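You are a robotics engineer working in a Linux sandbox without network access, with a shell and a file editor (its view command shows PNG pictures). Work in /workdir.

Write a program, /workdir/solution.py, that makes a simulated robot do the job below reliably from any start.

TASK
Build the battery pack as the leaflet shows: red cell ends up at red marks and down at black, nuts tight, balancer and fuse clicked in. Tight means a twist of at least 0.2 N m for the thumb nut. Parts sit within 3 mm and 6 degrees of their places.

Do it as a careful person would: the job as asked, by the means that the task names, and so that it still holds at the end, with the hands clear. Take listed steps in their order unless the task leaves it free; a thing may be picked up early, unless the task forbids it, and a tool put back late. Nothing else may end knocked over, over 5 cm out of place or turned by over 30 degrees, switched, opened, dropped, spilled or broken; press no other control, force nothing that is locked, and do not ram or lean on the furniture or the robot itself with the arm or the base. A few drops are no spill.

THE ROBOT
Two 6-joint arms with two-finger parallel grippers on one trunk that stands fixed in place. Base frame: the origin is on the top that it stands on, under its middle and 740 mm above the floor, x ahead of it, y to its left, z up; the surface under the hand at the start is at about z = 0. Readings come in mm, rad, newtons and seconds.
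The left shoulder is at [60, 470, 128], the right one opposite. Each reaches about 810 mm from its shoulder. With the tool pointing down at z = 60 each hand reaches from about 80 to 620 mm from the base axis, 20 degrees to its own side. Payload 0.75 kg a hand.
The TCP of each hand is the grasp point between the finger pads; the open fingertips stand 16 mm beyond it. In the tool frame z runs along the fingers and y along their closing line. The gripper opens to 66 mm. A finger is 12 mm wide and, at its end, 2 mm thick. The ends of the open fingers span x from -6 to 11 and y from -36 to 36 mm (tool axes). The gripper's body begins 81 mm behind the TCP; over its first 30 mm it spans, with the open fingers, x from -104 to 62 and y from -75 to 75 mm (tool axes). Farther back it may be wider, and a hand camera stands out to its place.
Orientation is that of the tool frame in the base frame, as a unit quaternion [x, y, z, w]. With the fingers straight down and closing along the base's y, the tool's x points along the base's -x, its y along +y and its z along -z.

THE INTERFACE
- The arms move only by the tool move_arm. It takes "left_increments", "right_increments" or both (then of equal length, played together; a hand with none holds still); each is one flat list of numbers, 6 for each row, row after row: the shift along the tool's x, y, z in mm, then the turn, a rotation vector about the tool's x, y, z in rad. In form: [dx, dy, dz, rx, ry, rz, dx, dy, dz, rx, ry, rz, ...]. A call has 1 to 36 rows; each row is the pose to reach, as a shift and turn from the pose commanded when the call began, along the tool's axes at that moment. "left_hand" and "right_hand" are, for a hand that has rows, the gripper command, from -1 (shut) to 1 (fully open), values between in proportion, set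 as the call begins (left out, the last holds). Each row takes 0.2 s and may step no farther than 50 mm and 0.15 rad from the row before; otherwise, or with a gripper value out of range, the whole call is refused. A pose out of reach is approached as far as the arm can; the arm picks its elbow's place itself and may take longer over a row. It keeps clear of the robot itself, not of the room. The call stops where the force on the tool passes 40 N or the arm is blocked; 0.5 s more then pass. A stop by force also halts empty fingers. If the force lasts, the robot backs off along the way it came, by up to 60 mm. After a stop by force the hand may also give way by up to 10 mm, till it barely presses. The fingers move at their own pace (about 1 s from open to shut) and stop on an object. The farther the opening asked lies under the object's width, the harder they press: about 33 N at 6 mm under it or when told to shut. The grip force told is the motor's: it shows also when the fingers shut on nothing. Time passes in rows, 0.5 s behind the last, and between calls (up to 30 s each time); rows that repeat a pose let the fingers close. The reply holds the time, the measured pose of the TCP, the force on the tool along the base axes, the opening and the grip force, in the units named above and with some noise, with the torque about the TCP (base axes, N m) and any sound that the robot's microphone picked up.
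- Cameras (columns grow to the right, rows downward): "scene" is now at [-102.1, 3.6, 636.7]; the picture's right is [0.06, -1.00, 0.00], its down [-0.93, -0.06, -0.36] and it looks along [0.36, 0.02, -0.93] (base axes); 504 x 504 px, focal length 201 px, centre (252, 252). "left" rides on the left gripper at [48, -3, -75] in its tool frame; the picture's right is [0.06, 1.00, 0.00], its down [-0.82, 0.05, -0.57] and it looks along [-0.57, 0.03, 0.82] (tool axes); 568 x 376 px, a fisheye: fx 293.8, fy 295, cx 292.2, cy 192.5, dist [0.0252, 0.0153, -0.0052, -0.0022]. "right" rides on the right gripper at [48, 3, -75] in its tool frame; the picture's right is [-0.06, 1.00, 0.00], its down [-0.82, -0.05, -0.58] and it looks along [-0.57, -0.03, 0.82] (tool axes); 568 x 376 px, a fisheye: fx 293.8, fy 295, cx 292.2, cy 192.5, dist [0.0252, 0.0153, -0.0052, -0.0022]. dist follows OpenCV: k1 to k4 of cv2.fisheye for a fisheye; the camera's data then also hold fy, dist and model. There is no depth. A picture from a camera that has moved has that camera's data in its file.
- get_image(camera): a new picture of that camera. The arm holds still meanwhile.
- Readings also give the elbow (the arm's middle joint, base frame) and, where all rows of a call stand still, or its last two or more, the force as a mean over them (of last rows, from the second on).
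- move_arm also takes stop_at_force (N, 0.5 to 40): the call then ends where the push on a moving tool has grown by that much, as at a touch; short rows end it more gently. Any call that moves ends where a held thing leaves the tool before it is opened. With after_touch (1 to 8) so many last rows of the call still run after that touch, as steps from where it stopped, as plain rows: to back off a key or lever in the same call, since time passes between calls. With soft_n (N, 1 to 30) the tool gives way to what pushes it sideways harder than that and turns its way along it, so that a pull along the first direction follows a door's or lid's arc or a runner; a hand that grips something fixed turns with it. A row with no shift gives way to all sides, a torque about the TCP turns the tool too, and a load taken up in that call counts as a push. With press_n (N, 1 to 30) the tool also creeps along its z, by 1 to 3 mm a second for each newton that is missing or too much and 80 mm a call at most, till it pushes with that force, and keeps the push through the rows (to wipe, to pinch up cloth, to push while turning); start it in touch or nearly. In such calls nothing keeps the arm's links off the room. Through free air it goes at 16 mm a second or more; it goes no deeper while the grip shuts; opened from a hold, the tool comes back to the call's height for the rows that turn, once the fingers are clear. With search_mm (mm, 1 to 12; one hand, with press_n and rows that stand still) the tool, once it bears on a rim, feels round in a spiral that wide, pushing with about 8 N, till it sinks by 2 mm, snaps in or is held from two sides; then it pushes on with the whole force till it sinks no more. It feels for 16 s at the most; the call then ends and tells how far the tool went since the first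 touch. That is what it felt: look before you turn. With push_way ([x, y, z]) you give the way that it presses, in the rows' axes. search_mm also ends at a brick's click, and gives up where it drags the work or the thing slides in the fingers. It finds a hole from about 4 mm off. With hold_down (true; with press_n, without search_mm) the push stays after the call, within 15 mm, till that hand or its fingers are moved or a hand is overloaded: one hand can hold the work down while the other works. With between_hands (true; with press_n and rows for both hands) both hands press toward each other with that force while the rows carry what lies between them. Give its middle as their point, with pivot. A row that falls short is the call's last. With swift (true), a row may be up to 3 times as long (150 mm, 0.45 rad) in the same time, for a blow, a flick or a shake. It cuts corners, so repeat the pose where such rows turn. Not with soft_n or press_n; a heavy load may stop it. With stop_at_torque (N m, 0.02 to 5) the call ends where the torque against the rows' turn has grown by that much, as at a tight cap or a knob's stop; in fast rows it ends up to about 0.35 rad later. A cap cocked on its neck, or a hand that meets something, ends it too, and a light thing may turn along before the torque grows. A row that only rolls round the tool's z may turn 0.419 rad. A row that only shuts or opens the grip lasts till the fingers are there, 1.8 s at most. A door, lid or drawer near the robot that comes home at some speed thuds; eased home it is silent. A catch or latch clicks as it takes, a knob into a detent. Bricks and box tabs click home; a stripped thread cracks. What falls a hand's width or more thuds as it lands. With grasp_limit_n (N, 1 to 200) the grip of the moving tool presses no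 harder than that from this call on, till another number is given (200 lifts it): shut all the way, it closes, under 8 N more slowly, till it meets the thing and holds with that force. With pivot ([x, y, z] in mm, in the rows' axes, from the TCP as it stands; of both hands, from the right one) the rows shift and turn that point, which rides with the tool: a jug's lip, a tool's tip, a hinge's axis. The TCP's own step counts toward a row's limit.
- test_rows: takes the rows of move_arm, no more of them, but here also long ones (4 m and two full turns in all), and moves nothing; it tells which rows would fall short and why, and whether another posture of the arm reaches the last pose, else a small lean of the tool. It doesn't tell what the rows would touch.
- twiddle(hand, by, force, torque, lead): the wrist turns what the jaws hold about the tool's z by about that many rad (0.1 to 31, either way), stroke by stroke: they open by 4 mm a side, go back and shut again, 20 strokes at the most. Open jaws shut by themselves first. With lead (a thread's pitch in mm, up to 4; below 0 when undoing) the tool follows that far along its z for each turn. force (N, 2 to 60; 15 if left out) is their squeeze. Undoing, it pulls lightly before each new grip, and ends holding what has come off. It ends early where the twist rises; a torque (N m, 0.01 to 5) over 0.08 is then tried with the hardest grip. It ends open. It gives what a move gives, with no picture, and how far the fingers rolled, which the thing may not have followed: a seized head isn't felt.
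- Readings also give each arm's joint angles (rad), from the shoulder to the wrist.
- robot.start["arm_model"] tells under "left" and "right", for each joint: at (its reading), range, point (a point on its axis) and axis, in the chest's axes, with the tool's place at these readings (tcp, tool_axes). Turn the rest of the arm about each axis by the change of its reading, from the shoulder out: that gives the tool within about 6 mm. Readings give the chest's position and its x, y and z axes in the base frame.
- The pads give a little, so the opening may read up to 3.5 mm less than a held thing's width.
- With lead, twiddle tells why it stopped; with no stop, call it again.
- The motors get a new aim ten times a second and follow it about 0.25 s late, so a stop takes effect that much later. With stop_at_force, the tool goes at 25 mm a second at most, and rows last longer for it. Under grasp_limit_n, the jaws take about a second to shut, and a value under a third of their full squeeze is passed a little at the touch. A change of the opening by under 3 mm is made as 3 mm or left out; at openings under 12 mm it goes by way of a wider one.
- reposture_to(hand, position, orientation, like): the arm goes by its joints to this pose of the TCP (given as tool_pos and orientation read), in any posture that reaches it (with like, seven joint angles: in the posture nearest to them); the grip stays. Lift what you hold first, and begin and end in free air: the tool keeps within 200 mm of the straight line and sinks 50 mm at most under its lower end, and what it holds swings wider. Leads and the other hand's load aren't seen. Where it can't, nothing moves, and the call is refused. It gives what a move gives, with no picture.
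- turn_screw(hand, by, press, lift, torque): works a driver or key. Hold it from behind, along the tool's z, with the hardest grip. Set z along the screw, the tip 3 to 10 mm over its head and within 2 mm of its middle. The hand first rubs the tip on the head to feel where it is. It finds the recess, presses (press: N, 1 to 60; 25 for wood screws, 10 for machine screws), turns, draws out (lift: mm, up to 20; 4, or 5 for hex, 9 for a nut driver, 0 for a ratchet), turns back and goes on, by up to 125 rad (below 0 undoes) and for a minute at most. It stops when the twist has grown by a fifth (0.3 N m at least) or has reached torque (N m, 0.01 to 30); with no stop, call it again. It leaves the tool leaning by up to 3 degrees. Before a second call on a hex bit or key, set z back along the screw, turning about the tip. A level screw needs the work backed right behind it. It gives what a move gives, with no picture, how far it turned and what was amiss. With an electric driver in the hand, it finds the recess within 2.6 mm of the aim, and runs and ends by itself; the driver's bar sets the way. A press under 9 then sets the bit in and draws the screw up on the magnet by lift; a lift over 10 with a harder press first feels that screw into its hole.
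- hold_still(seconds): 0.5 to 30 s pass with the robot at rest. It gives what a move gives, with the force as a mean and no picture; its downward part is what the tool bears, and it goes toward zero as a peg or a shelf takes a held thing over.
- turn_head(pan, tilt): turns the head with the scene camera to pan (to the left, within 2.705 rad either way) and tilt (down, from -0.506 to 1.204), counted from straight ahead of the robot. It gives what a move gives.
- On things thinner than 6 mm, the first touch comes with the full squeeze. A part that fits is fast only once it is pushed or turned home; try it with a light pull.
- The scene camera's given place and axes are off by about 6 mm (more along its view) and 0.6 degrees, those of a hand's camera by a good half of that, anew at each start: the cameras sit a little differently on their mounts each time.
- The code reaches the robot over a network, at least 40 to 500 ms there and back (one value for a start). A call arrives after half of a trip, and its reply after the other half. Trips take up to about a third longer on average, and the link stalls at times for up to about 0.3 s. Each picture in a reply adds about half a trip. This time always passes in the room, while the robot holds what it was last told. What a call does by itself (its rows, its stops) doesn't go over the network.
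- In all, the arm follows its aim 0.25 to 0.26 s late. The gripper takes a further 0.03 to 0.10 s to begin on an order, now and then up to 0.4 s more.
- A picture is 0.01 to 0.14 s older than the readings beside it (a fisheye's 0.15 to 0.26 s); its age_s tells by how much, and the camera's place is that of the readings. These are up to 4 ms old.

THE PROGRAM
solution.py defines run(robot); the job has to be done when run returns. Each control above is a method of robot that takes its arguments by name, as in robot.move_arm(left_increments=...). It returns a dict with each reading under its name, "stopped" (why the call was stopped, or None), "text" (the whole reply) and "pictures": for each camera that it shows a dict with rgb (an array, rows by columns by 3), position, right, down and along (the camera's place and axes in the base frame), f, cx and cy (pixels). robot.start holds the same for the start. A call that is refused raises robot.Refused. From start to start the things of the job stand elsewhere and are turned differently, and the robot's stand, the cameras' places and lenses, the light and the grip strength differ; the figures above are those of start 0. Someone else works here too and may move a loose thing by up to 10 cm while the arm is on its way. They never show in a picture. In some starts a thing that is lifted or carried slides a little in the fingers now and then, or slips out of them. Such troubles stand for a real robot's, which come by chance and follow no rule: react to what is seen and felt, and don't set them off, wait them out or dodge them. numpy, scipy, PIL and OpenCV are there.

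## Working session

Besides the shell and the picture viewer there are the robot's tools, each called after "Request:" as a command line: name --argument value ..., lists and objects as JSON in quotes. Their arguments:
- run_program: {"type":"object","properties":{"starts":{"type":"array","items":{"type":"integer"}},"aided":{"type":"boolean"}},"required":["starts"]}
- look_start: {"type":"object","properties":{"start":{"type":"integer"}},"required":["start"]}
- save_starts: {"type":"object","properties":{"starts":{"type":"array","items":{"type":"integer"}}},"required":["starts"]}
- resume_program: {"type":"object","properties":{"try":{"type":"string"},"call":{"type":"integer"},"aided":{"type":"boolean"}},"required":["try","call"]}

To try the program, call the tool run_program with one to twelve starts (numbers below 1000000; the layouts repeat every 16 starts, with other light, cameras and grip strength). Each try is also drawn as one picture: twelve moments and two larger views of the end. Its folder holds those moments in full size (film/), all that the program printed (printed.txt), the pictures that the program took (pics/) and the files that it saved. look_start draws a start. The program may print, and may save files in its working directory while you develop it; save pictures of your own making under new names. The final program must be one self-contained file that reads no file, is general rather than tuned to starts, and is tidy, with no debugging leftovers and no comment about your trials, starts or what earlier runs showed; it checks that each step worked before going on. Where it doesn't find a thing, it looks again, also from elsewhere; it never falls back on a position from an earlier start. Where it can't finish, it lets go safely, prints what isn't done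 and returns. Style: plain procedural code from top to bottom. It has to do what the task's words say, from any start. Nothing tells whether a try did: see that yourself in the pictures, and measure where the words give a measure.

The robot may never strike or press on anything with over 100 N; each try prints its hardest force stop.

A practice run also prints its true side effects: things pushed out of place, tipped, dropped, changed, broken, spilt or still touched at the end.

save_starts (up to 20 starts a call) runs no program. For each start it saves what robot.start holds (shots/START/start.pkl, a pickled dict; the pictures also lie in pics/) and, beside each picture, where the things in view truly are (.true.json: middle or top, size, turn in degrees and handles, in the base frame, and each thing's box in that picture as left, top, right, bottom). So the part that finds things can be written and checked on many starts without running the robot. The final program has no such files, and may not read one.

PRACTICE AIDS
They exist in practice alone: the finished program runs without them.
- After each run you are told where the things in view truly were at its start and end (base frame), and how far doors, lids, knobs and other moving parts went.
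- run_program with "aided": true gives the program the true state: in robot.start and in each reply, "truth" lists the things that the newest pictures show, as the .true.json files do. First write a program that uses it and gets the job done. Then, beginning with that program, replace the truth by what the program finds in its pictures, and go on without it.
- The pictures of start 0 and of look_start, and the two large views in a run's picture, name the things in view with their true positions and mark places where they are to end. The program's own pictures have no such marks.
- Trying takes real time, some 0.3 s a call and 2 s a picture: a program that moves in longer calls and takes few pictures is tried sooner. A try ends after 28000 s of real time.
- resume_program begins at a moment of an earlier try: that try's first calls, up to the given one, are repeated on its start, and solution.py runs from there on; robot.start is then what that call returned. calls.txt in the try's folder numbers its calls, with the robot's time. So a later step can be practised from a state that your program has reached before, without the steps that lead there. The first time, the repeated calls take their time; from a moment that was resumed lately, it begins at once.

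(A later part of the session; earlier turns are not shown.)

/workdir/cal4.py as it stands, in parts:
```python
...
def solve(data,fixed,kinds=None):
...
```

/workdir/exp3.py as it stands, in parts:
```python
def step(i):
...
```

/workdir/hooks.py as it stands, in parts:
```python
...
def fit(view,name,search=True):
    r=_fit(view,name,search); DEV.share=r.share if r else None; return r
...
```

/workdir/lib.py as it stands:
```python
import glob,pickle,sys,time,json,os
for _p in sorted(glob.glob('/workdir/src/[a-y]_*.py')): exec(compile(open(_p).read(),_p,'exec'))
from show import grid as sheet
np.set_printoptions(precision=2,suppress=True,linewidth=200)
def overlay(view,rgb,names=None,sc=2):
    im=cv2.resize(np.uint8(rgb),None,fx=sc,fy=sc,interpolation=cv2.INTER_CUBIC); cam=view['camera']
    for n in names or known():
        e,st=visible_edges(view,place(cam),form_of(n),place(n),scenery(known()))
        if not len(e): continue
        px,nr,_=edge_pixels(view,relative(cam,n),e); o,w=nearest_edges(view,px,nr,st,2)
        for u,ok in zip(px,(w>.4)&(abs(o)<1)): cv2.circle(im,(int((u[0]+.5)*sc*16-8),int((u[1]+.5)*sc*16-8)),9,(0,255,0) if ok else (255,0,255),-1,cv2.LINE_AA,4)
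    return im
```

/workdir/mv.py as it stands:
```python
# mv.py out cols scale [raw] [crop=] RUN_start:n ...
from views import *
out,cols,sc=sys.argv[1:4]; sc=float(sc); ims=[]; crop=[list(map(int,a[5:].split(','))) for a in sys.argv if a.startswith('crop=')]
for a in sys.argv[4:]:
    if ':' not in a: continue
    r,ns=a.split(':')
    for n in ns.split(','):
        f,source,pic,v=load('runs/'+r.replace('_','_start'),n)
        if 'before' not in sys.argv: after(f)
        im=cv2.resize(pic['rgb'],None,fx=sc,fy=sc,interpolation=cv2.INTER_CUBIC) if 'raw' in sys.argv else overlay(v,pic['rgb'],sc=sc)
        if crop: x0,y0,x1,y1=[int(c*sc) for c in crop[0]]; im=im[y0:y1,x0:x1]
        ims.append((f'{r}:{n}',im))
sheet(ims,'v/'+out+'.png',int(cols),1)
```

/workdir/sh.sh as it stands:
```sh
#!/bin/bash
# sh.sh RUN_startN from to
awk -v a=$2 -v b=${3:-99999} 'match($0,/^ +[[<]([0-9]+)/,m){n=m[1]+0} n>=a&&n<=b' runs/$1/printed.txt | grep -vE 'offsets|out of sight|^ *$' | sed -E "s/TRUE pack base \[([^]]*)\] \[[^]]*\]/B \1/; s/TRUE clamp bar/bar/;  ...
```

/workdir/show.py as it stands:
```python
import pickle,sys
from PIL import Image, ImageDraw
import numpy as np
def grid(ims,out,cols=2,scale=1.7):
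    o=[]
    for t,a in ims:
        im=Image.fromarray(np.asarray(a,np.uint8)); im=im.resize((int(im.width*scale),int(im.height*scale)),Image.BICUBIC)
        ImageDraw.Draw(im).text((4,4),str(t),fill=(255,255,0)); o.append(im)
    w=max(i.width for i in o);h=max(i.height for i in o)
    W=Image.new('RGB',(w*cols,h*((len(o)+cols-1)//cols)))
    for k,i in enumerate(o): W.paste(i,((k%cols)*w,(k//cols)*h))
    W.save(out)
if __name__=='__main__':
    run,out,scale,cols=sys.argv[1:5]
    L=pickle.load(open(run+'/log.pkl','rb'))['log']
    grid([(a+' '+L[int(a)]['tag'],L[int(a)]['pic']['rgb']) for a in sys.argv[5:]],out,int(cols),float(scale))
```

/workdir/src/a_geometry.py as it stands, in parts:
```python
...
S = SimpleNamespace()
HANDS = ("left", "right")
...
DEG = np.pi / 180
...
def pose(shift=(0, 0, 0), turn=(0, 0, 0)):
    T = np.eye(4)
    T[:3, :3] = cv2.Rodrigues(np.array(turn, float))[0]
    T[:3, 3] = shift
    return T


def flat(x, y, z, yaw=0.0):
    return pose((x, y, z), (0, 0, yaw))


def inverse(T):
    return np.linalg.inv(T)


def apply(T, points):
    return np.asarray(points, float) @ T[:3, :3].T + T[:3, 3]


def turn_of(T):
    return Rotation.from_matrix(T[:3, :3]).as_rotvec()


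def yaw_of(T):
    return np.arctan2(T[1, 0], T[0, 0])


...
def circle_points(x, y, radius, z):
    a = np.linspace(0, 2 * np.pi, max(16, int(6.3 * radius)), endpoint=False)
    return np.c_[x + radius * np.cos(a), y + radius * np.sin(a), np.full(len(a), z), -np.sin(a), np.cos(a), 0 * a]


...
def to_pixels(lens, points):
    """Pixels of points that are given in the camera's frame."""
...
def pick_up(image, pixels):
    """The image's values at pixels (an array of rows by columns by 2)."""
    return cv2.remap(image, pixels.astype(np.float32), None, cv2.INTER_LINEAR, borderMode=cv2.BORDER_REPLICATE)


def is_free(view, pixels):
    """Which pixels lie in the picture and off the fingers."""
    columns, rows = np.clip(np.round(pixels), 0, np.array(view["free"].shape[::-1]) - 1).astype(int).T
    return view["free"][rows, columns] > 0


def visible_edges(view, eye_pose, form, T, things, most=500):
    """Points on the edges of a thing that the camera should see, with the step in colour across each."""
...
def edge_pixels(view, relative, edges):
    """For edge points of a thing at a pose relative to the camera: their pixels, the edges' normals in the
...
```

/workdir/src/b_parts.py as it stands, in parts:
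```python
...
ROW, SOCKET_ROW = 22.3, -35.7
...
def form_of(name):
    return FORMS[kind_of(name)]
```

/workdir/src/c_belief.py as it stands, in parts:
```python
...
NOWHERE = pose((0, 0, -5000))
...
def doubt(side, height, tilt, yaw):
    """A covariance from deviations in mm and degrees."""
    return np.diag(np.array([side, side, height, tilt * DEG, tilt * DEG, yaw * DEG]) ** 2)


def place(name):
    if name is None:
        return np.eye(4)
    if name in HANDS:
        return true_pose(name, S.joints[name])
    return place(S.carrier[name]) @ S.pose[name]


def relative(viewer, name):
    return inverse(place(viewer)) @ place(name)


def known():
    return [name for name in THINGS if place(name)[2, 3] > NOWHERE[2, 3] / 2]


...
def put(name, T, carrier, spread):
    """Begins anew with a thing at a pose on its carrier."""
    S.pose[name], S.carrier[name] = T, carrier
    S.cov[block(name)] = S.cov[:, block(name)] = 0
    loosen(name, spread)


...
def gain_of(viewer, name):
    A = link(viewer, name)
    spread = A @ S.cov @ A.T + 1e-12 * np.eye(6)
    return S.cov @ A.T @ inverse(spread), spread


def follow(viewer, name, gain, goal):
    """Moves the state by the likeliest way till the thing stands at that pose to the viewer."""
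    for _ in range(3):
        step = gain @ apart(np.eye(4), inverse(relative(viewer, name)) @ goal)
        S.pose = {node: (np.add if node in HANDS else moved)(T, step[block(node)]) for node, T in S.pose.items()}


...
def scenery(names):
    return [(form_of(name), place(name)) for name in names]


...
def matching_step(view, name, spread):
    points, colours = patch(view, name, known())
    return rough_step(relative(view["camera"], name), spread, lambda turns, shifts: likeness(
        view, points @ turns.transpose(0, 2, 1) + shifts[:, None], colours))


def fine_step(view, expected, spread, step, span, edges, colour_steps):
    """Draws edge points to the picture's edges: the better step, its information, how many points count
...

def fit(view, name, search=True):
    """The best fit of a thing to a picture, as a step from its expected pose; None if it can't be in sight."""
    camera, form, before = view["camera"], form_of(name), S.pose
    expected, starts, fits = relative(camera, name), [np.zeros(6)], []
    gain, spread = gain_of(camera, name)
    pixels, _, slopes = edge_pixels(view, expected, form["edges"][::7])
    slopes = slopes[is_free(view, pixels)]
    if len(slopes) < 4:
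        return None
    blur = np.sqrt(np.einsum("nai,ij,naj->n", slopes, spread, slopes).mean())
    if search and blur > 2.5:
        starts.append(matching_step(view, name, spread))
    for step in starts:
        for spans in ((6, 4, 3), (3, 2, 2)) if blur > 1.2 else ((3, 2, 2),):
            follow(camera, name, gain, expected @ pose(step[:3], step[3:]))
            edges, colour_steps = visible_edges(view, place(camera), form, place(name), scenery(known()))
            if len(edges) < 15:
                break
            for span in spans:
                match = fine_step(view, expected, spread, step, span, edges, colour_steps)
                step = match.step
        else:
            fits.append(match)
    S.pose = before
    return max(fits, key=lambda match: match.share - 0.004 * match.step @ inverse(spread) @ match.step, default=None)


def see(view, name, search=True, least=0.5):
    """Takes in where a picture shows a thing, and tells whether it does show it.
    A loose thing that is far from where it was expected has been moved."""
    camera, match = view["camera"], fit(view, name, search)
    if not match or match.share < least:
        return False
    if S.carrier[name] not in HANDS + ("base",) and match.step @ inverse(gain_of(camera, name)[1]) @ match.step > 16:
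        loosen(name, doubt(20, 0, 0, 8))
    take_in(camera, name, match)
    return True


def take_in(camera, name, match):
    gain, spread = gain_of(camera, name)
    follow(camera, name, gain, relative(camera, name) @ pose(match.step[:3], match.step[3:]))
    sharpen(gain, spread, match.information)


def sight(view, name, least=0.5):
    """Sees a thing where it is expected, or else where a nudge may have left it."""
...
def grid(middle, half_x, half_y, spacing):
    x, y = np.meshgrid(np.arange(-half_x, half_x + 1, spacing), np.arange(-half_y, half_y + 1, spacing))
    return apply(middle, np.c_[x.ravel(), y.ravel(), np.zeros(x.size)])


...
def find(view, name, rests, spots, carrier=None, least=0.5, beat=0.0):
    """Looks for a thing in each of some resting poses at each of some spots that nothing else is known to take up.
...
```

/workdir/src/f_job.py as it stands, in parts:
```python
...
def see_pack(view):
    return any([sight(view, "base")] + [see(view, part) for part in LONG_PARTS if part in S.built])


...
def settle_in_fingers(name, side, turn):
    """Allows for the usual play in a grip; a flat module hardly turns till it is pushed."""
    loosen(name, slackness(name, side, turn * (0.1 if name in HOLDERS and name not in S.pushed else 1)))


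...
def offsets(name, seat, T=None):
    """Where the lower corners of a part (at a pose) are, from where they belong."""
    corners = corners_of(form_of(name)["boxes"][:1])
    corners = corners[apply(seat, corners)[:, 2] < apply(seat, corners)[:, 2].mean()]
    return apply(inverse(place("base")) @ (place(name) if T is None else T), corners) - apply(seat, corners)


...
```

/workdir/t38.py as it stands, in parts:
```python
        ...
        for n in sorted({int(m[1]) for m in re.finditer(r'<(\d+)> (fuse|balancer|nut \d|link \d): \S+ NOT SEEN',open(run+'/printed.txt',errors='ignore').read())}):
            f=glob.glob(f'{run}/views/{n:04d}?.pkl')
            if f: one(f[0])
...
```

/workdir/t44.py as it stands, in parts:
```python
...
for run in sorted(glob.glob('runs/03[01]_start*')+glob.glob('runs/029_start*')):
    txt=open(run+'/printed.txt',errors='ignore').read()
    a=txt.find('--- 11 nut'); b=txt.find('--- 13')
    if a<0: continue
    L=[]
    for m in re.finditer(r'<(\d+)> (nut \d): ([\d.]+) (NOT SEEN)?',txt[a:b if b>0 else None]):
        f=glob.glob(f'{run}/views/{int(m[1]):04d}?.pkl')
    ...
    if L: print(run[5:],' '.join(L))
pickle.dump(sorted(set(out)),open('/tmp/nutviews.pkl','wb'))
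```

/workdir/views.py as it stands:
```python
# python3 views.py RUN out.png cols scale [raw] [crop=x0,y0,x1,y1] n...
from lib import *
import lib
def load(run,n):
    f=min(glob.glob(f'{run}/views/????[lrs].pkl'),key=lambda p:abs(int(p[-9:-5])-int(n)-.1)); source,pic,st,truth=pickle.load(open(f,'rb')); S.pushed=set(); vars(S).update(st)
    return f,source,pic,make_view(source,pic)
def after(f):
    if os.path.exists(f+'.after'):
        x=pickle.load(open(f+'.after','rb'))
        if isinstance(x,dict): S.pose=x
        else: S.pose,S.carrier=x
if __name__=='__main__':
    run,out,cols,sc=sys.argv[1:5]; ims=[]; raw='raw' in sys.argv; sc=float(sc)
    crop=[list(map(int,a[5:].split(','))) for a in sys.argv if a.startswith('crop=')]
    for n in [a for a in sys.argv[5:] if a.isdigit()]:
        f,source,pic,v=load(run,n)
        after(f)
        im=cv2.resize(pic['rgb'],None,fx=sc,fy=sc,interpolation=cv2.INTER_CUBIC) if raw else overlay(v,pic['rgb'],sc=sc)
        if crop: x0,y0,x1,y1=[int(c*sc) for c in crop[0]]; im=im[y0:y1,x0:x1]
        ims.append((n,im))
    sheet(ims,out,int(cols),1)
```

View /workdir/v/a.png

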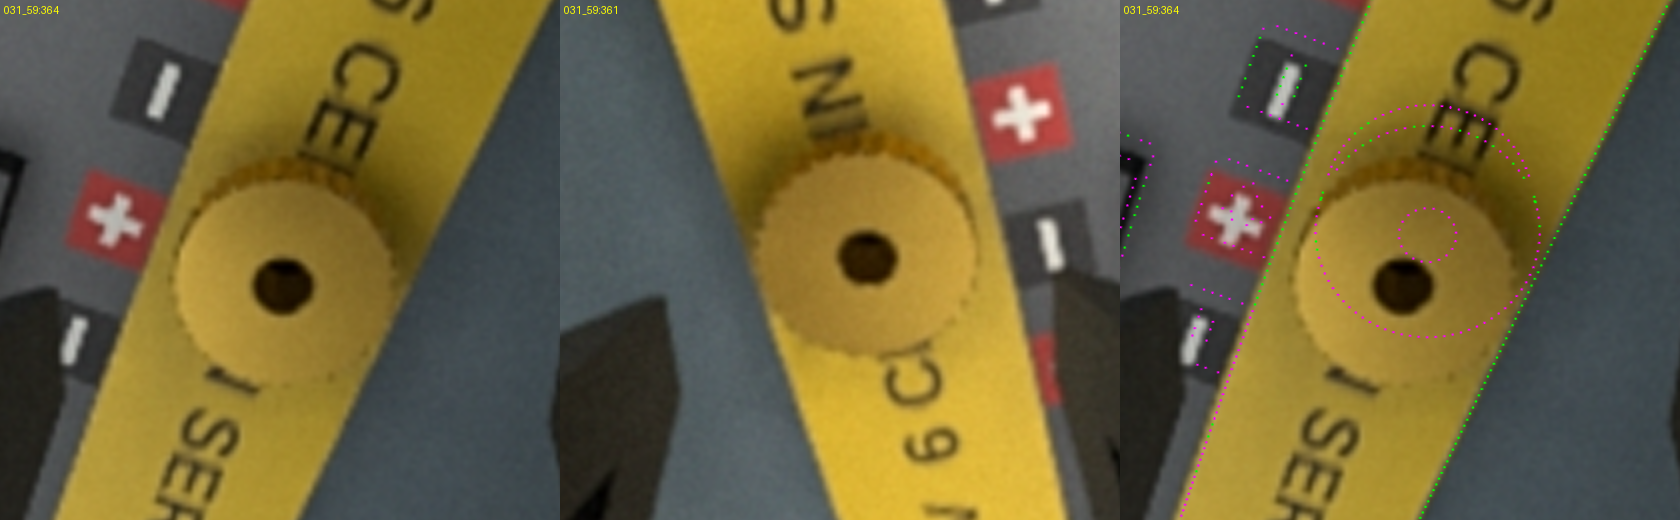

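```bash
cd /workdir; export OMP_NUM_THREADS=1; cat t41.py; python3 t41.py 031 2>&1 | cut -c1-260
```

```text
# nut starts: true offset to the stud before/after the push, wrist roll in the push
import pickle,sys,glob,numpy as np
np.set_printoptions(precision=1,suppress=True)
for d in sorted(sum([glob.glob(f'runs/{r}_*') for r in sys.argv[1:]],[])):
    log=pickle.load(open(d+'/calls.pkl','rb'))
    for i,(n,f,k,o) in enumerate(log):
        if k.get('stop_at_torque')==0.45:
            h='left' if 'left_increments' in k else 'right'; row=[]
            for j in (i-2,i-1,i,i+1,i+7):
                o=log[j][3]; p=np.array(o[h+'_tool_pos']); tr=o.get('truth') or []
                nuts=sorted([t for t in tr if t['name']=='thumb nut'],key=lambda t:np.linalg.norm(np.array(t['centre'])[:2]-p[:2]))
                row.append((np.array(nuts[0]['centre']) if nuts else np.zeros(3),o[h+'_joint angles'][6],o[h+'_contact_force'][2]))
            print(d[5:].replace('start',''),n,h[0],'off',*[r[0][:2]-row[-1][0][:2] for r in row[:4]],'z',[int(r[0][2]) for r in row],'j6',[round(r[1],1) for r in row[:3]],'Fz',[round(r[2]) for r in row[:3]])
031_52 404 l off [0. 0.] [0. 0.] [0. 0.] [0. 0.] z [122, 122, 122, 122, 121] j6 [-0.1, -0.1, -2.8] Fz [4, 6, 5]
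031_52 481 r off [0. 0.] [0. 0.] [0. 0.] [0. 0.] z [122, 122, 121, 121, 120] j6 [0.0, 0.0, 2.8] Fz [2, 3, 4]
031_53 357 l off [0. 0.] [0. 0.] [0. 0.] [0. 0.] z [122, 122, 122, 122, 121] j6 [-0.1, -0.1, -2.8] Fz [10, 6, 2]
031_53 417 r off [0. 0.] [0. 0.] [0. 0.] [0. 0.] z [122, 122, 121, 121, 120] j6 [-0.1, -0.1, 2.8] Fz [6, 3, 3]
031_54 404 l off [0. 0.] [0. 0.] [0. 0.] [0. 0.] z [122, 122, 121, 121, 121] j6 [0.1, 0.2, -2.8] Fz [1, 6, -1]
031_54 460 r off [0. 1.] [0. 0.] [0. 0.] [0. 0.] z [123, 122, 121, 121, 120] j6 [0.0, 0.0, 2.8] Fz [-1, 10, 6]
031_55 396 l off [0. 0.] [0. 0.] [0. 0.] [0. 0.] z [122, 122, 121, 121, 121] j6 [0.1, 0.1, -2.8] Fz [9, 7, 2]
031_55 452 r off [0. 0.] [0. 0.] [0. 0.] [0. 0.] z [123, 122, 121, 121, 120] j6 [0.1, 0.1, 2.8] Fz [-3, 7, 5]
031_56 396 l off [0. 0.] [0. 0.] [0. 0.] [0. 0.] z [122, 122, 121, 121, 121] j6 [0.1, 0.1, -2.8] Fz [8, 3, -5]
031_56 453 r off [0. 0.] [0. 0.] [0. 0.] [0. 0.] z [122, 122, 121, 121, 120] j6 [-0.1, -0.1, 2.8] Fz [6, 4, 4]
031_57 362 l off [0. 0.] [0. 0.] [0. 0.] [0. 0.] z [122, 122, 121, 121, 121] j6 [0.1, 0.1, -2.8] Fz [2, 5, 1]
031_57 417 r off [0. 0.] [0. 0.] [0. 0.] [0. 0.] z [122, 122, 121, 121, 120] j6 [-0.1, -0.1, 2.8] Fz [6, 5, -1]
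031_58 395 l off [0. 0.] [0. 0.] [0. 0.] [0. 0.] z [122, 122, 122, 122, 121] j6 [0.0, 0.0, -2.8] Fz [8, 3, 0]
031_58 455 r off [0. 0.] [0. 0.] [0. 0.] [0. 0.] z [122, 122, 121, 121, 120] j6 [0.1, 0.1, 2.8] Fz [3, 4, 3]
031_59 470 l off [0. 0.] [0. 0.] [0. 0.] [0. 0.] z [122, 122, 121, 121, 121] j6 [0.1, 0.1, -2.8] Fz [8, 5, 2]
031_60 350 l off [0. 0.] [0. 0.] [0. 0.] [0. 0.] z [122, 122, 122, 122, 121] j6 [-0.1, -0.1, -2.8] Fz [5, 5, 0]
031_60 406 r off [0. 0.] [0. 0.] [0. 0.] [0. 0.] z [122, 122, 121, 121, 120] j6 [-0.0, -0.0, 2.8] Fz [7, 15, 12]
031_61 375 l off [0. 0.] [0. 0.] [0. 0.] [0. 0.] z [122, 122, 121, 121, 121] j6 [-0.0, -0.0, -2.8] Fz [6, 5, -4]
031_61 433 r off [0. 0.] [0. 0.] [0. 0.] [0. 0.] z [122, 122, 121, 121, 120] j6 [-0.1, -0.1, 2.8] Fz [1, 5, 4]
031_62 355 l off [0. 0.] [0. 0.] [0. 0.] [0. 0.] z [122, 122, 121, 121, 121] j6 [0.0, 0.0, -2.8] Fz [3, 5, 1]
031_62 425 r off [0. 0.] [0. 0.] [0. 0.] [0. 0.] z [122, 122, 121, 121, 120] j6 [0.2, 0.2, 2.8] Fz [5, 4, 1]
031_63 380 l off [0. 0.] [0. 0.] [0. 0.] [0. 0.] z [122, 122, 121, 121, 121] j6 [0.0, 0.0, -2.8] Fz [10, 6, 9]
031_63 439 r off [0. 0.] [0. 0.] [0. 0.] [0. 0.] z [123, 122, 121, 121, 120] j6 [-0.1, -0.1, 2.8] Fz [4, 4, -1]
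```

```bash
cd /workdir; export OMP_NUM_THREADS=1; cat > t45.py <<'E'
# belief vs truth for nut insert checks (the view after a lowering)
import glob,re,pickle,sys
from views import *
for run in sorted(sum([glob.glob(f'runs/{r}_start*') for r in sys.argv[1:]],[])):
    log=pickle.load(open(run+'/calls.pkl','rb')); L=[]
    txt=open(run+'/printed.txt',errors='ignore').read()
    a=txt.find('--- 11 nut'); b=txt.find('--- 13')
    if a<0: continue
    for n,nut in sorted({(int(m[1]),m[2]) for m in re.finditer(r'<(\d+)> (nut \d): ([\d.]+) (NOT SEEN)?',txt[a:b if b>0 else None])}):
        f=glob.glob(f'{run}/views/{n:04d}?.pkl')[0]
        source,pic,st,truth=pickle.load(open(f,'rb')); vars(S).update(st); after(f)
        if S.carrier[nut] not in HANDS: continue
        T=relative('base',nut); y=108*np.sign(T[1,3])
        if abs(T[1,3]-y)>8 or T[2,3]>120.5: continue
        off=offsets(nut,flat(ROW,y,115,yaw_of(T)))
        tr=[t for c,_,k,o in log if c==n-1 for t in o.get('truth') or [] if t['name']=='thumb nut']
        p=place(nut)[:3,3]; t=min(tr,key=lambda t:np.linalg.norm(np.array(t['centre'])[:2]-p[:2])) if tr else None
        acc=any(c==n+2 and k.get('stop_at_torque')==.45 for c,_,k,o in log)
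        L.append(f"{n}{source[0]}{'+' if acc else '-'}({off.mean(0)[0]:.1f},{off.mean(0)[1]:.1f}) z{off[:,2].mean():.1f}/{off[:,2].max():.1f} T{t['foot_top_z'][0] if t else ''}")
    print(run[5:].replace('start',''),' | '.join(L))
E
python3 t45.py 030 031 | sed 's/\.0 / /g'
```

```text
030_41 311l+(-0.2,0.2) z-1.2/-0.9 T115 | 368r+(-0.0,-0.1) z-0.2/-0.1 T116.0
030_43 349l+(-0.1,0.3) z-1.6/-1.3 T115 | 403r+(-0.0,-0.3) z-1.9/-1.5 T115.0
030_44 312l+(-0.2,0.4) z-0.8/-0.5 T115 | 370r+(0.9,-0.4) z-0.8/-0.8 T116.0
030_45 318l+(-0.2,0.4) z-1.5/-1.1 T115 | 373r+(0.2,-0.3) z-2.2/-2 T115.0
030_46 317l+(-0.4,0.3) z-1.8/-1.7 T115 | 370r+(-0.3,-0.1) z-2.0/-1.8 T115.0
030_47 326l+(-0.4,0.3) z-1.3/-1 T115 | 382r+(-0.3,0.1) z-2.2/-1.8 T115.0
030_48 308l+(-0.1,-0.0) z-1.3/-0.9 T115 | 363r+(-0.6,-0.8) z-1.4/-1.1 T115.0
030_49 338l+(0.6,-0.3) z-1.4/-0.9 T115 | 399r+(0.7,-0.1) z-1.5/-1.2 T115.0
030_50 346l+(-0.0,0.1) z-2.0/-1.8 T115 | 402r+(-0.5,-0.3) z-2.2/-2 T115.0
030_51 338l+(1.4,-1.6) z0.4/0.4 T116 | 373l+(-0.5,0.2) z-1.2/-1 T115 | 428r+(-0.8,0.1) z-1.4/-0.9 T116.0
031_52 402l+(-0.3,-0.4) z-1.4/-1 T115 | 466r-(-0.6,2.2) z-0.1/0.2 T116 | 479r+(-0.3,-0.8) z-2.1/-1.9 T115.0
031_53 355l+(-0.1,0.3) z-1.2/-0.9 T115 | 415r+(-0.1,-0.1) z-2.0/-1.8 T115.0
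031_54 396l-(-0.9,-1.6) z3.8/3.8 T120 | 402l+(0.0,-0.4) z-1.6/-1.2 T115 | 453r-(0.8,-1.5) z5.5/5.6 T122 | 458r+(-0.2,-0.6) z-0.1/-0.1 T116.0
031_55 394l+(-0.5,0.1) z-0.7/-0.4 T115 | 450r+(-0.9,-0.2) z-0.9/-0.9 T116.0
031_56 394l+(-0.4,0.0) z-1.2/-0.9 T115 | 451r+(-0.3,-0.7) z-2.5/-2.3 T115.0
031_57 360l+(-0.0,0.6) z-1.5/-1.3 T115 | 415r+(-0.1,-0.1) z-1.3/-0.9 T115.0
031_58 393l+(0.4,0.3) z-1.9/-1.5 T115 | 453r+(-0.1,-0.3) z-2.1/-1.9 T115.0
031_59 468l+(-0.3,0.1) z-0.9/-0.6 T115 | 523r-(1.6,-0.2) z0.0/0.1 T116 | 533r-(1.7,0.1) z-0.4/-0.3 T116 | 547r-(-0.3,1.8) z-1.0/-1 T115.0
031_60 348l+(-0.6,-0.0) z-1.0/-0.8 T115 | 404r+(-0.6,-0.2) z-2.0/-1.8 T115.0
031_61 373l+(-0.1,-0.0) z-1.7/-1.4 T115 | 431r+(-0.0,-0.6) z-2.1/-1.7 T115.0
031_62 353l+(-0.3,0.1) z-1.1/-0.9 T115 | 411r-(0.4,1.6) z-0.5/-0.4 T116 | 416r-(-1.0,-1.0) z5.4/5.5 T122 | 423r+(-0.1,-0.3) z-2.7/-2.5 T115.0
031_63 378l+(-0.2,-0.2) z-1.0/-0.3 T115 | 437r+(0.2,0.0) z-1.6/-1.4 T115.0
```

```bash
cd /workdir; export OMP_NUM_THREADS=1; python3 mv.py a 3 2.6 crop=190,20,410,230 031_59:517,538,547; python3 - <<'E'
from views import *
for run,n in(('031_start59',330),('031_start59',364),('031_start59',468),('031_start59',517),('031_start59',547),('031_start62',411),('031_start52',466),('031_start53',415),('031_start55',450)):
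    f,*_=load('runs/'+run,n); after(f)
    six=lambda T:np.r_[T[:3,3],turn_of(T)/DEG].round(1)
    print(run,n,'base',six(place('base')),'bar',six(S.pose['bar']),'frame',six(S.pose['frame'])[:3])
E
```

```text
031_start59 330 base [176.4  -0.1   1.7   0.2   0.   -4.1] bar [22.1 -0.4 98.1 -0.1  0.   0.1] frame [22.4 -0.  72. ]
031_start59 364 base [176.4   0.3   1.8   0.2   0.1  -4.1] bar [22.1 -0.3 97.1  0.3 -0.4  0. ] frame [22.4 -0.  72. ]
031_start59 468 base [177.7  -0.6   1.7   0.1   0.   -4.4] bar [22.1  0.2 97.1  0.2 -0.4  0. ] frame [22.4 -0.  72. ]
031_start59 517 base [177.8  -0.5   1.7   0.1   0.   -4.4] bar [22.   0.2 97.2  0.2 -0.4  0. ] frame [22.4 -0.  72. ]
031_start59 547 base [177.7  -0.6   1.8   0.1   0.   -4.4] bar [22.   0.2 97.2  0.2 -0.5 -0. ] frame [22.4 -0.  72. ]
031_start62 411 base [202.  -26.5   1.2   0.1   0.3   9.3] bar [22.7 -0.1 96.8  0.1 -0.7 -0. ] frame [22.5  0.  72. ]
031_start52 466 base [174.9  16.1   1.1  -0.1   0.3  -7.5] bar [22.2 -0.3 97.1  0.1 -0.7  0. ] frame [22.4  0.1 71.8]
031_start53 415 base [202.1  11.6   1.7  -0.1   0.3   6.9] bar [22.   0.1 97.3  0.1 -0.7  0.1] frame [22.6  0.1 71.8]
031_start55 450 base [211.   47.8   0.7  -0.    0.2  13.8] bar [22.1 -0.4 97.3  0.2 -0.7 -0.2] frame [22.1  0.3 71.9]
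```

View /workdir/v/a.png

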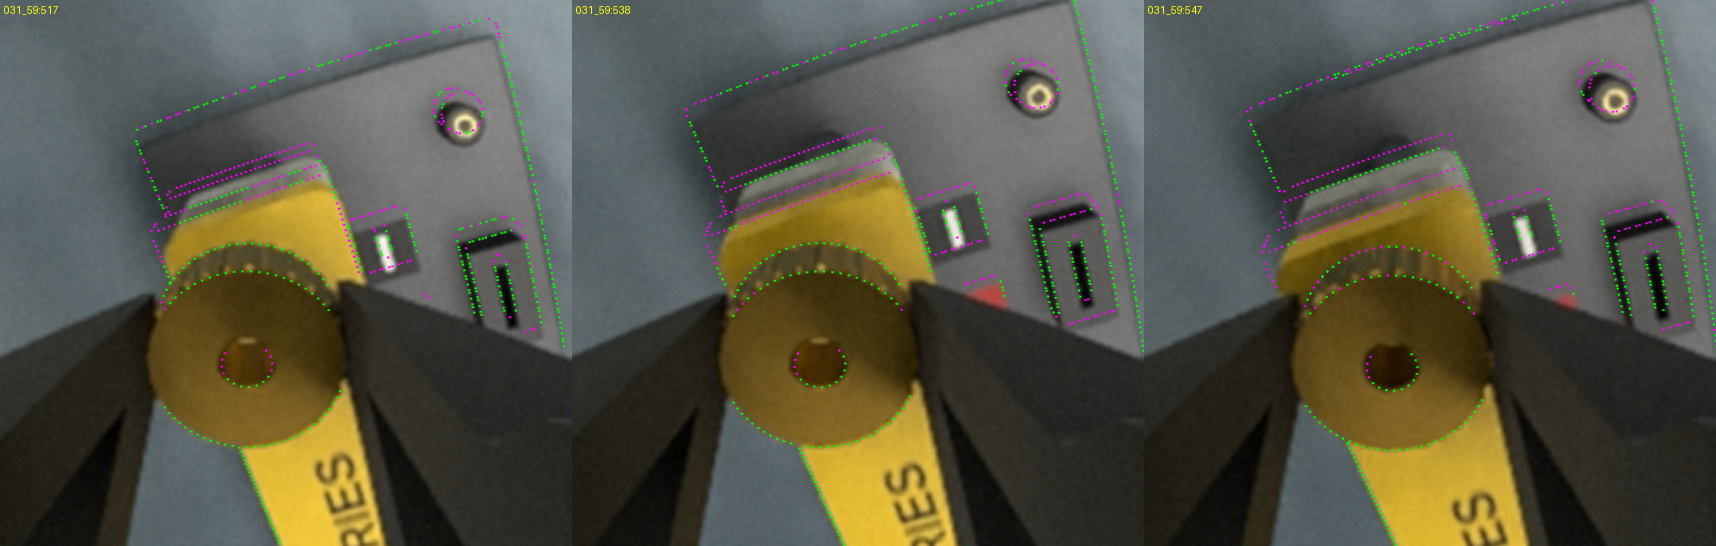

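```bash
cd /workdir; export OMP_NUM_THREADS=1; cat lib.py | head -30; cat > t46.py <<'E'
# does a multi-start find a better base fit?
import glob,re,pickle,sys,time
from views import *
def refine(view,name,step,spanss):
    camera,form,before=view['camera'],form_of(name),S.pose
    expected=relative(camera,name); gain,spread=gain_of(camera,name); match=None
    for spans in spanss:
        follow(camera,name,gain,expected@pose(step[:3],step[3:]))
        edges,cs=visible_edges(view,place(camera),form,place(name),scenery(known()))
        if len(edges)<15: break
        for span in spans:
            match=fine_step(view,expected,spread,step,span,edges,cs); step=match.step
    S.pose=before; return match
for arg in sys.argv[1:]:
    r,ns=arg.split(':')
    for n in ns.split(','):
        f,source,pic,v=load('runs/'+r.replace('_','_start'),n); name='base'
        m=fit(v,name); expected=relative(v['camera'],name); spread=gain_of(v['camera'],name)[1]
        pixels,_,sl=edge_pixels(v,expected,form_of(name)['edges'][::7]); sl=sl[is_free(v,pixels)]
        blur=np.sqrt(np.einsum("nai,ij,naj->n", sl, spread, sl).mean())
        J=sl.mean(0); K=spread@J.T@inverse(J@spread@J.T)
        out=[]
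        for d in ((4,0),(-4,0),(0,4),(0,-4)):
            m2=refine(v,name,m.step+K@d,((3,2,2),))
            out.append(f'{m2.share:.2f}@{np.linalg.norm(J@(m2.step-m.step)):.1f}px m{m2.step@inverse(spread)@m2.step:.0f}')
        print(r,n,f'blur {blur:.1f} share {m.share:.2f} m{m.step@inverse(spread)@m.step:.0f} |',' '.join(out))
E
python3 t46.py 031_59:517,519,523,526,538,547,364
```

```text
import glob,pickle,sys,time,json,os
for _p in sorted(glob.glob('/workdir/src/[a-y]_*.py')): exec(compile(open(_p).read(),_p,'exec'))
from show import grid as sheet
np.set_printoptions(precision=2,suppress=True,linewidth=200)
def overlay(view,rgb,names=None,sc=2):
    im=cv2.resize(np.uint8(rgb),None,fx=sc,fy=sc,interpolation=cv2.INTER_CUBIC); cam=view['camera']
    for n in names or known():
        e,st=visible_edges(view,place(cam),form_of(n),place(n),scenery(known()))
        if not len(e): continue
        px,nr,_=edge_pixels(view,relative(cam,n),e); o,w=nearest_edges(view,px,nr,st,2)
        for u,ok in zip(px,(w>.4)&(abs(o)<1)): cv2.circle(im,(int((u[0]+.5)*sc*16-8),int((u[1]+.5)*sc*16-8)),9,(0,255,0) if ok else (255,0,255),-1,cv2.LINE_AA,4)
    return im
031_59 517 blur 12.1 share 0.64 m3 | 0.23@4.8px m0 0.30@2.4px m1 0.90@5.1px m4 0.50@2.5px m4
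031_59 519 blur 1.2 share 0.63 m2 | 0.64@0.1px m2 0.25@2.5px m7 0.90@3.7px m27 0.56@2.3px m5
031_59 523 blur 0.8 share 0.61 m1 | 0.61@0.1px m1 0.60@0.1px m1 0.78@3.8px m41 0.56@0.8px m3
031_59 526 blur 1.2 share 0.61 m3 | 0.15@2.5px m4 0.56@1.1px m2 0.94@4.1px m31 0.54@1.2px m2
031_59 538 blur 1.1 share 0.63 m0 | 0.62@0.1px m0 0.42@0.3px m1 0.94@3.4px m22 0.57@1.6px m5
031_59 547 blur 0.7 share 0.60 m3 | 0.61@0.0px m3 0.61@0.4px m2 0.75@3.3px m40 0.61@0.3px m2
031_59 364 blur 24.1 share 0.98 m0 | 0.40@2.8px m0 0.29@4.3px m0 0.55@4.7px m0 0.59@5.3px m0
```

```bash
cd /workdir; export OMP_NUM_THREADS=1; rm -rf src_old10; cp -r src src_old10; python3 - <<'E'
p='src/c_belief.py'; s=open(p).read()
old=s[s.index('def fit(view, name, search=True):'):s.index('def see(view, name')]
new='''def best_fit(view, name, starts, rounds):
    """Refines each of some steps from a thing's expected pose, in rounds of ever nearer edges, and returns the best."""
    camera, before, fits = view["camera"], S.pose, []
    expected, (gain, spread) = relative(camera, name), gain_of(camera, name)
    for step in starts:
        for spans in rounds:
            follow(camera, name, gain, expected @ pose(step[:3], step[3:]))
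            edges, colour_steps = visible_edges(view, place(camera), form_of(name), place(name), scenery(known()))
            if len(edges) < 15:
                break
            for span in spans:
                match = fine_step(view, expected, spread, step, span, edges, colour_steps)
                step = match.step
        else:
            fits.append(match)
    S.pose = before
    return max(fits, key=lambda match: match.share - 0.004 * match.step @ inverse(spread) @ match.step, default=None)


def fit(view, name, search=True):
    """The best fit of a thing to a picture, as a step from its expected pose; None if it can't be in sight.
    A poor fit may have caught on shadows, so it is tried again from a few pixels to each side."""
    spread = gain_of(view["camera"], name)[1]
    pixels, _, slopes = edge_pixels(view, relative(view["camera"], name), form_of(name)["edges"][::7])
    slopes = slopes[is_free(view, pixels)]
    if len(slopes) < 4:
        return None
    blur = np.sqrt(np.einsum("nai,ij,naj->n", slopes, spread, slopes).mean())
    starts = [np.zeros(6)] + ([matching_step(view, name, spread)] if search and blur > 2.5 else [])
    match = best_fit(view, name, starts, [(6, 4, 3)] * int(blur > 1.2) + [(3, 2, 2)])
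    if search and match and match.share < 0.8:
        slope = slopes.mean(0)
        hops = 4 * np.linalg.solve(slope @ spread @ slope.T, slope @ spread)
        match = best_fit(view, name, match.step + np.vstack([np.zeros(6), hops, -hops]), [(3, 2, 2)])
    return match


'''
s=s.replace(old,new); open(p,'w').write(s)
E
cat > t47.py <<'E'
# replay the see-sequence of views with old and new fit; list where they differ
import glob,re,pickle,sys,time
from views import *
import lib
src=open('src_old10/c_belief.py').read(); exec(src[src.index('def fit(view'):src.index('def see(view')].replace('def fit(','def old_fit('),vars(lib)); old_fit=lib.old_fit
for r in sys.argv[1:]:
    run='runs/'+r.replace('_','_start'); txt=open(run+'/printed.txt',errors='ignore').read(); seq={}
    for m in re.finditer(r'<(\d+)> ([a-z]+(?: [a-z\d]+)?): ([\d.]+) (NOT SEEN)?',txt): seq.setdefault(int(m[1]),[]).append(m[2])
    cnt=0; t0=t1=0; L=[]
    for n,names in seq.items():
        if n>720 or n<12: continue
        f,source,pic,v=load(run,n)
        for name in dict.fromkeys(names):
            if name not in known(): continue
            if S.carrier[name] in HANDS: settle_in_fingers(name,2,4)
            st=S.random.bit_generator.state; t=time.time(); a=old_fit(v,name); t0+=time.time()-t
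            if not a: continue
            b=a; cnt+=1
            if a.share<.8: S.random.bit_generator.state=st; t=time.time(); b=fit(v,name); t1+=time.time()-t
            if b and np.linalg.norm((a.step-b.step)[:3])>.8 and b.share>.4: L.append(f"{n}:{name.split()[0]}{'H' if S.carrier[name] in HANDS else ''} {a.share:.2f}>{b.share:.2f} {np.linalg.norm((a.step-b.step)[:3]):.1f}")
            if b and b.share>.45: take_in(v['camera'],name,b)
    print(r,cnt,f'{t0:.0f}s {t1:.0f}s',' | '.join(L),flush=True)
E
(timeout 560 python3 t47.py 031_54 031_62 > /tmp/q1.txt 2>&1 &  timeout 560 python3 t47.py 031_56 031_63 > /tmp/q2.txt 2>&1; wait); cat /tmp/q1.txt /tmp/q2.txt
```

```text
031_54 304 103s 69s 84:cellH 0.58>0.59 0.9 | 500:frame 0.61>0.84 1.2 | 684:balancerH 0.52>0.55 1.6
031_62 301 118s 70s 54:cellH 0.73>0.77 2.8 | 148:cellH 0.65>0.66 6.8 | 606:balancerH 0.67>0.66 1.3 | 631:frame 0.28>0.44 1.0 | 648:balancer 0.68>0.95 2.5
031_56 269 88s 40s 372:nut 0.54>0.58 0.9
031_63 302 117s 72s 266:parts 0.63>0.64 1.0 | 358:nut 0.58>0.63 1.1 | 675:frame 0.32>0.45 1.0 | 677:fuseH 0.56>0.54 2.8 | 685:fuseH 0.55>0.52 0.9
```

```bash
cd /workdir; export OMP_NUM_THREADS=1; sed -i 's/    if search and match and match.share < 0.8:/    if search and match and match.share < 0.8 and S.carrier[name] not in HANDS:/' src/c_belief.py; cat > t48.py <<'E'
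import pickle,sys
from views import *
def bore(view,nut,shifts,z=14):
    rings=[circle_points(0,0,r,z)[:,:3]+shifts[:,None] for r in (4.6,2.2)]
    o,i=(np.log(pick_up(view['image'],to_pixels(view,apply(relative(view['camera'],nut),ring)))+5) for ring in rings)
    c=o.mean((1,2))-i.mean((1,2)); return c
row={}
for run,n,nut in pickle.load(open('/tmp/nutviews.pkl','rb')):
    f,source,pic,v=load(run,n); see_pack(v)
    sh=grid(np.eye(4),8,8,.5); c=bore(v,nut,sh); k=c.argmax(); far=np.linalg.norm(sh-sh[k],axis=1)>5
    m=fit(v,nut); d=(m.step[:2] if m else np.zeros(2))
    row.setdefault(run[5:].replace('start',''),[]).append(f"{n}: {m.share if m else 0:.2f} ({d[0]:.1f},{d[1]:.1f}) bore {c[k]:.2f}/{c[far].max():.2f} ({sh[k,0]},{sh[k,1]})")
for r,l in row.items(): print(r,' | '.join(l))
E
python3 t48.py
```

```text
030_41 289: 0.60 (-1.1,0.5) bore 1.91/0.16 (-1.5,0.0) | 292: 0.57 (0.9,0.4) bore 2.01/0.14 (1.5,1.0) | 294: 0.50 (0.0,0.2) bore 1.71/0.07 (0.0,1.0)
030_43 330: 0.64 (0.3,-0.3) bore 1.73/0.09 (0.0,-1.0) | 333: 0.43 (0.4,0.3) bore 1.73/0.07 (0.5,0.5) | 335: 0.51 (0.1,0.1) bore 1.70/0.06 (0.5,0.5)
030_44 293: 0.59 (-0.9,-0.3) bore 1.55/0.08 (-1.0,-0.5) | 296: 0.43 (0.8,0.9) bore 1.44/0.03 (1.5,1.5) | 298: 0.46 (0.1,0.1) bore 1.43/0.06 (0.5,0.5)
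030_45 301: 0.61 (-0.5,-0.2) bore 1.74/0.07 (-0.5,-0.5) | 304: 0.63 (-0.0,0.1) bore 1.81/0.09 (0.0,0.5) | 306: 0.56 (-0.0,0.1) bore 1.69/0.07 (0.0,0.5)
030_46 300: 0.67 (-0.1,0.5) bore 1.85/0.04 (-0.5,-0.5) | 303: 0.43 (0.5,0.5) bore 1.77/0.09 (1.0,1.0) | 305: 0.48 (0.1,0.1) bore 1.67/0.05 (0.0,0.5)
030_47 308: 0.51 (-1.2,0.3) bore 1.77/0.07 (-1.5,-0.5) | 311: 0.51 (0.0,0.0) bore 1.86/0.05 (0.0,0.0) | 313: 0.53 (0.0,0.1) bore 1.83/0.10 (0.0,0.5)
030_48 291: 0.53 (0.1,-0.6) bore 1.89/0.04 (0.0,-1.0) | 294: 0.60 (0.2,0.9) bore 1.79/0.07 (0.0,1.5) | 296: 0.54 (-0.0,0.1) bore 1.70/0.09 (0.0,0.5)
030_49 319: 0.57 (0.7,0.0) bore 1.59/0.14 (1.0,0.0) | 322: 0.63 (0.5,1.3) bore 1.71/0.04 (0.5,2.0) | 324: 0.55 (0.2,0.2) bore 1.59/0.13 (0.0,0.5)
030_50 325: 0.69 (-0.1,1.7) bore 1.79/0.17 (0.0,1.5) | 328: 0.41 (-0.0,1.1) bore 1.66/0.02 (0.5,2.5) | 330: 0.46 (-0.1,-0.0) bore 1.78/0.08 (0.0,1.0)
030_51 317: 0.50 (-2.6,-0.8) bore 1.61/0.19 (-4.0,-1.5) | 320: 0.44 (-0.8,-0.2) bore 1.94/0.14 (-1.0,0.0) | 322: 0.42 (0.0,0.1) bore 1.93/0.05 (0.0,0.5) | 353: 0.19 (-0.0,-0.1) bore 0.10/0.09 (-5.0,-1.5)
031_52 373: 0.66 (-0.2,1.5) bore 1.67/0.09 (-0.5,1.0) | 376: 0.55 (1.1,0.5) bore 1.80/0.02 (1.5,0.5) | 378: 0.56 (0.0,0.0) bore 1.61/0.06 (0.0,0.0)
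031_53 336: 0.64 (-0.1,-0.1) bore 1.69/0.14 (-0.5,0.0) | 339: 0.50 (0.6,0.2) bore 1.63/0.02 (1.0,0.5) | 341: 0.49 (0.1,0.1) bore 1.58/0.07 (0.5,0.5)
031_54 379: 0.52 (-0.2,2.0) bore 1.78/0.14 (0.0,2.5) | 382: 0.65 (0.8,1.4) bore 1.83/0.05 (1.5,2.0) | 384: 0.56 (0.1,0.1) bore 1.78/0.10 (0.5,1.0)
031_55 373: 0.63 (0.3,-0.1) bore 1.45/0.08 (0.0,-0.5) | 376: 0.59 (0.3,0.6) bore 1.70/0.09 (0.5,1.5) | 378: 0.45 (0.0,0.1) bore 1.68/0.10 (0.5,1.0)
031_56 372: 0.58 (-0.6,0.5) bore 1.80/0.07 (-0.5,0.5) | 375: 0.53 (0.3,0.5) bore 1.55/0.03 (0.5,1.0) | 377: 0.52 (-0.1,-0.0) bore 1.69/0.12 (0.0,0.5)
031_57 341: 0.59 (0.1,-0.3) bore 1.91/0.14 (0.0,-0.5) | 344: 0.68 (0.9,-0.1) bore 1.88/0.06 (1.5,0.0) | 346: 0.48 (0.3,0.0) bore 1.65/0.08 (1.5,0.0)
031_58 370: 0.53 (-0.7,0.2) bore 1.74/0.13 (-1.0,0.0) | 373: 0.51 (0.4,0.3) bore 1.66/0.02 (0.5,0.5) | 375: 0.45 (0.1,0.1) bore 1.63/0.07 (0.0,0.5)
031_59 361: 0.64 (-3.3,-0.3) bore 1.74/0.09 (-4.5,-1.0) | 364: 0.29 (-0.5,-0.2) bore 1.90/0.26 (-3.5,-1.5) | 367: 0.23 (-0.3,-0.2) bore 1.42/0.19 (-3.5,-2.0) | 451: 0.52 (-0.3,-0.3) bore 1.96/0.17 (-0.5,-0.5) | 453: 0.44 (0.1,0.0) bore 1.97/0.04 (0.5,0.5)
031_60 328: 0.61 (0.7,-0.4) bore 1.77/0.06 (1.0,-1.0) | 331: 0.60 (0.3,0.2) bore 1.80/0.01 (0.5,0.5) | 333: 0.59 (0.1,0.1) bore 1.86/0.03 (0.0,0.5)
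031_61 350: 0.62 (0.3,0.2) bore 1.67/0.13 (0.5,0.5) | 353: 0.55 (-0.0,0.2) bore 1.75/0.03 (0.0,0.5) | 355: 0.56 (-0.0,0.1) bore 1.76/0.08 (0.0,0.5)
031_62 332: 0.71 (0.2,-0.1) bore 1.72/0.11 (0.5,-1.0) | 335: 0.50 (-0.1,0.4) bore 1.91/0.04 (0.0,1.0) | 337: 0.38 (-0.0,0.2) bore 1.78/0.05 (-0.5,1.0)
031_63 358: 0.63 (-1.2,0.2) bore 1.84/0.06 (-1.0,-0.5) | 361: 0.55 (-0.0,0.5) bore 1.81/0.06 (0.0,1.0) | 363: 0.46 (-0.0,0.2) bore 1.72/0.08 (0.0,0.5)
```

```bash
cd /workdir; export OMP_NUM_THREADS=1; cat > t49.py <<'E'
import pickle,sys
from views import *
def bore(view,nut,shifts,z=12.3):
    rings=[circle_points(0,0,r,z)[:,:3]+shifts[:,None] for r in (4.6,2.2)]
    o,i=(np.log(pick_up(view['image'],to_pixels(view,apply(relative(view['camera'],nut),ring)))+5) for ring in rings)
    return o.mean((1,2))-i.mean((1,2))
for n,y,z in [(n,-108,115) for n in (551,553,555,557,367,369,371,373,375)]+[(n,108,115) for n in (367,371,378,380,382,384,551,553)]+[(n,-5.5,109) for n in (367,369,371,373,378,380)]:
    f,source,pic,v=load('runs/031_start59',n); see(v,'base'); nut='nut 2'
    put('nut 1',NOWHERE,None,0)
    put(nut,flat(ROW-2*(z==109),y,z),'base',doubt(3,.5,2,5))
    px=to_pixels(v,apply(relative(v['camera'],nut),[(0,0,14)]))
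    if not is_free(v,px)[0]: print(n,y,'hidden'); continue
    sh=grid(np.eye(4),6,6,.5); c=bore(v,nut,sh); k=c.argmax(); m=fit(v,nut)
    eye=apply(inverse(place(nut)),place(v['camera'])[:3,3])
    print(n,y,f'angle {np.arctan2(np.hypot(*eye[:2]),eye[2])/DEG:.0f} dist {np.linalg.norm(eye):.0f} share {m.share if m else 0:.2f} {m.step[:3] if m else ""} bore {c[k]:.2f} {sh[k,:2]}')
E
python3 t49.py; for r in 62:395:414 56:455:500 63:380:410; do IFS=: read a b c <<< $r; echo "== $a"; W=150 bash sh.sh 031_start$a $b $c | grep -a -B6 -A3 Setback | grep -v 'frame:\|bar:\|base:'; done
```

```text
551 -108 angle 1 dist 211 share 0.29 [-0.29  0.34  0.14] bore 0.71 [0.  0.5]
553 -108 angle 37 dist 221 share 0.98 [-1.04 -0.31 -0.86] bore 1.10 [-0.5 -0.5]
555 -108 angle 1 dist 171 share 0.27 [-0.38  0.31  0.16] bore 0.84 [-0.5  0. ]
557 -108 angle 28 dist 195 share 0.93 [-1.08  0.33 -1.24] bore 1.51 [-1.  0.]
367 -108 angle 19 dist 219 share 0.15 [ 1.82 -4.27  0.05] bore 0.10 [ 0.5 -6. ]
369 -108 angle 32 dist 209 share 0.24 [-10.07   1.83  -0.36] bore 0.08 [6.  5.5]
371 -108 angle 31 dist 195 share 0.14 [-4.91 -0.01 -0.02] bore 0.08 [-6. -1.]
373 -108 angle 27 dist 197 share 0.10 [3.82 1.51 0.1 ] bore 0.10 [-6.  -4.5]
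375 -108 angle 18 dist 179 share 0.19 [-4.48 -1.6   0.06] bore 0.22 [6.5 4. ]
367 108 angle 35 dist 253 share 0.17 [1.25 1.84 0.03] bore 0.29 [6.  1.5]
371 108 angle 35 dist 204 share 0.15 [-2.93  1.47 -0.01] bore 0.33 [6. 1.]
378 108 angle 31 dist 198 share 0.21 [-14.21  -3.16  -0.34] bore 0.08 [-6. -6.]
380 108 angle 32 dist 212 share 0.15 [-10.39  -3.93  -0.31] bore 0.07 [-3.   1.5]
382 108 angle 15 dist 185 share 0.15 [-1.58 -4.99  0.01] bore 0.15 [-5.5 -5.5]
384 108 angle 12 dist 176 share 0.17 [ 3.5  -1.62  0.03] bore 0.18 [6.  1.5]
551 108 angle 45 dist 300 share 0.80 [ 0.09 -8.22 -0.71] bore 0.79 [-0.5 -6. ]
553 108 hidden
367 -5.5 angle 9 dist 215 share 0.48 [0.87 0.18 0.08] bore 1.43 [1.  1.5]
369 -5.5 hidden
371 -5.5 angle 1 dist 174 share 0.26 [ 2.43 -1.42  0.07] bore 1.43 [1.  1.5]
373 -5.5 angle 35 dist 221 share 0.82 [ 0.49 -0.04 -0.28] bore 1.30 [1. 1.]
378 -5.5 angle 37 dist 219 share 0.82 [ 0.25  2.46 -0.27] bore 1.45 [1.  1.5]
380 -5.5 angle 34 dist 223 share 0.85 [ 0.18  2.21 -0.02] bore 1.38 [1. 1.]
== 62
== 56
== 63
```

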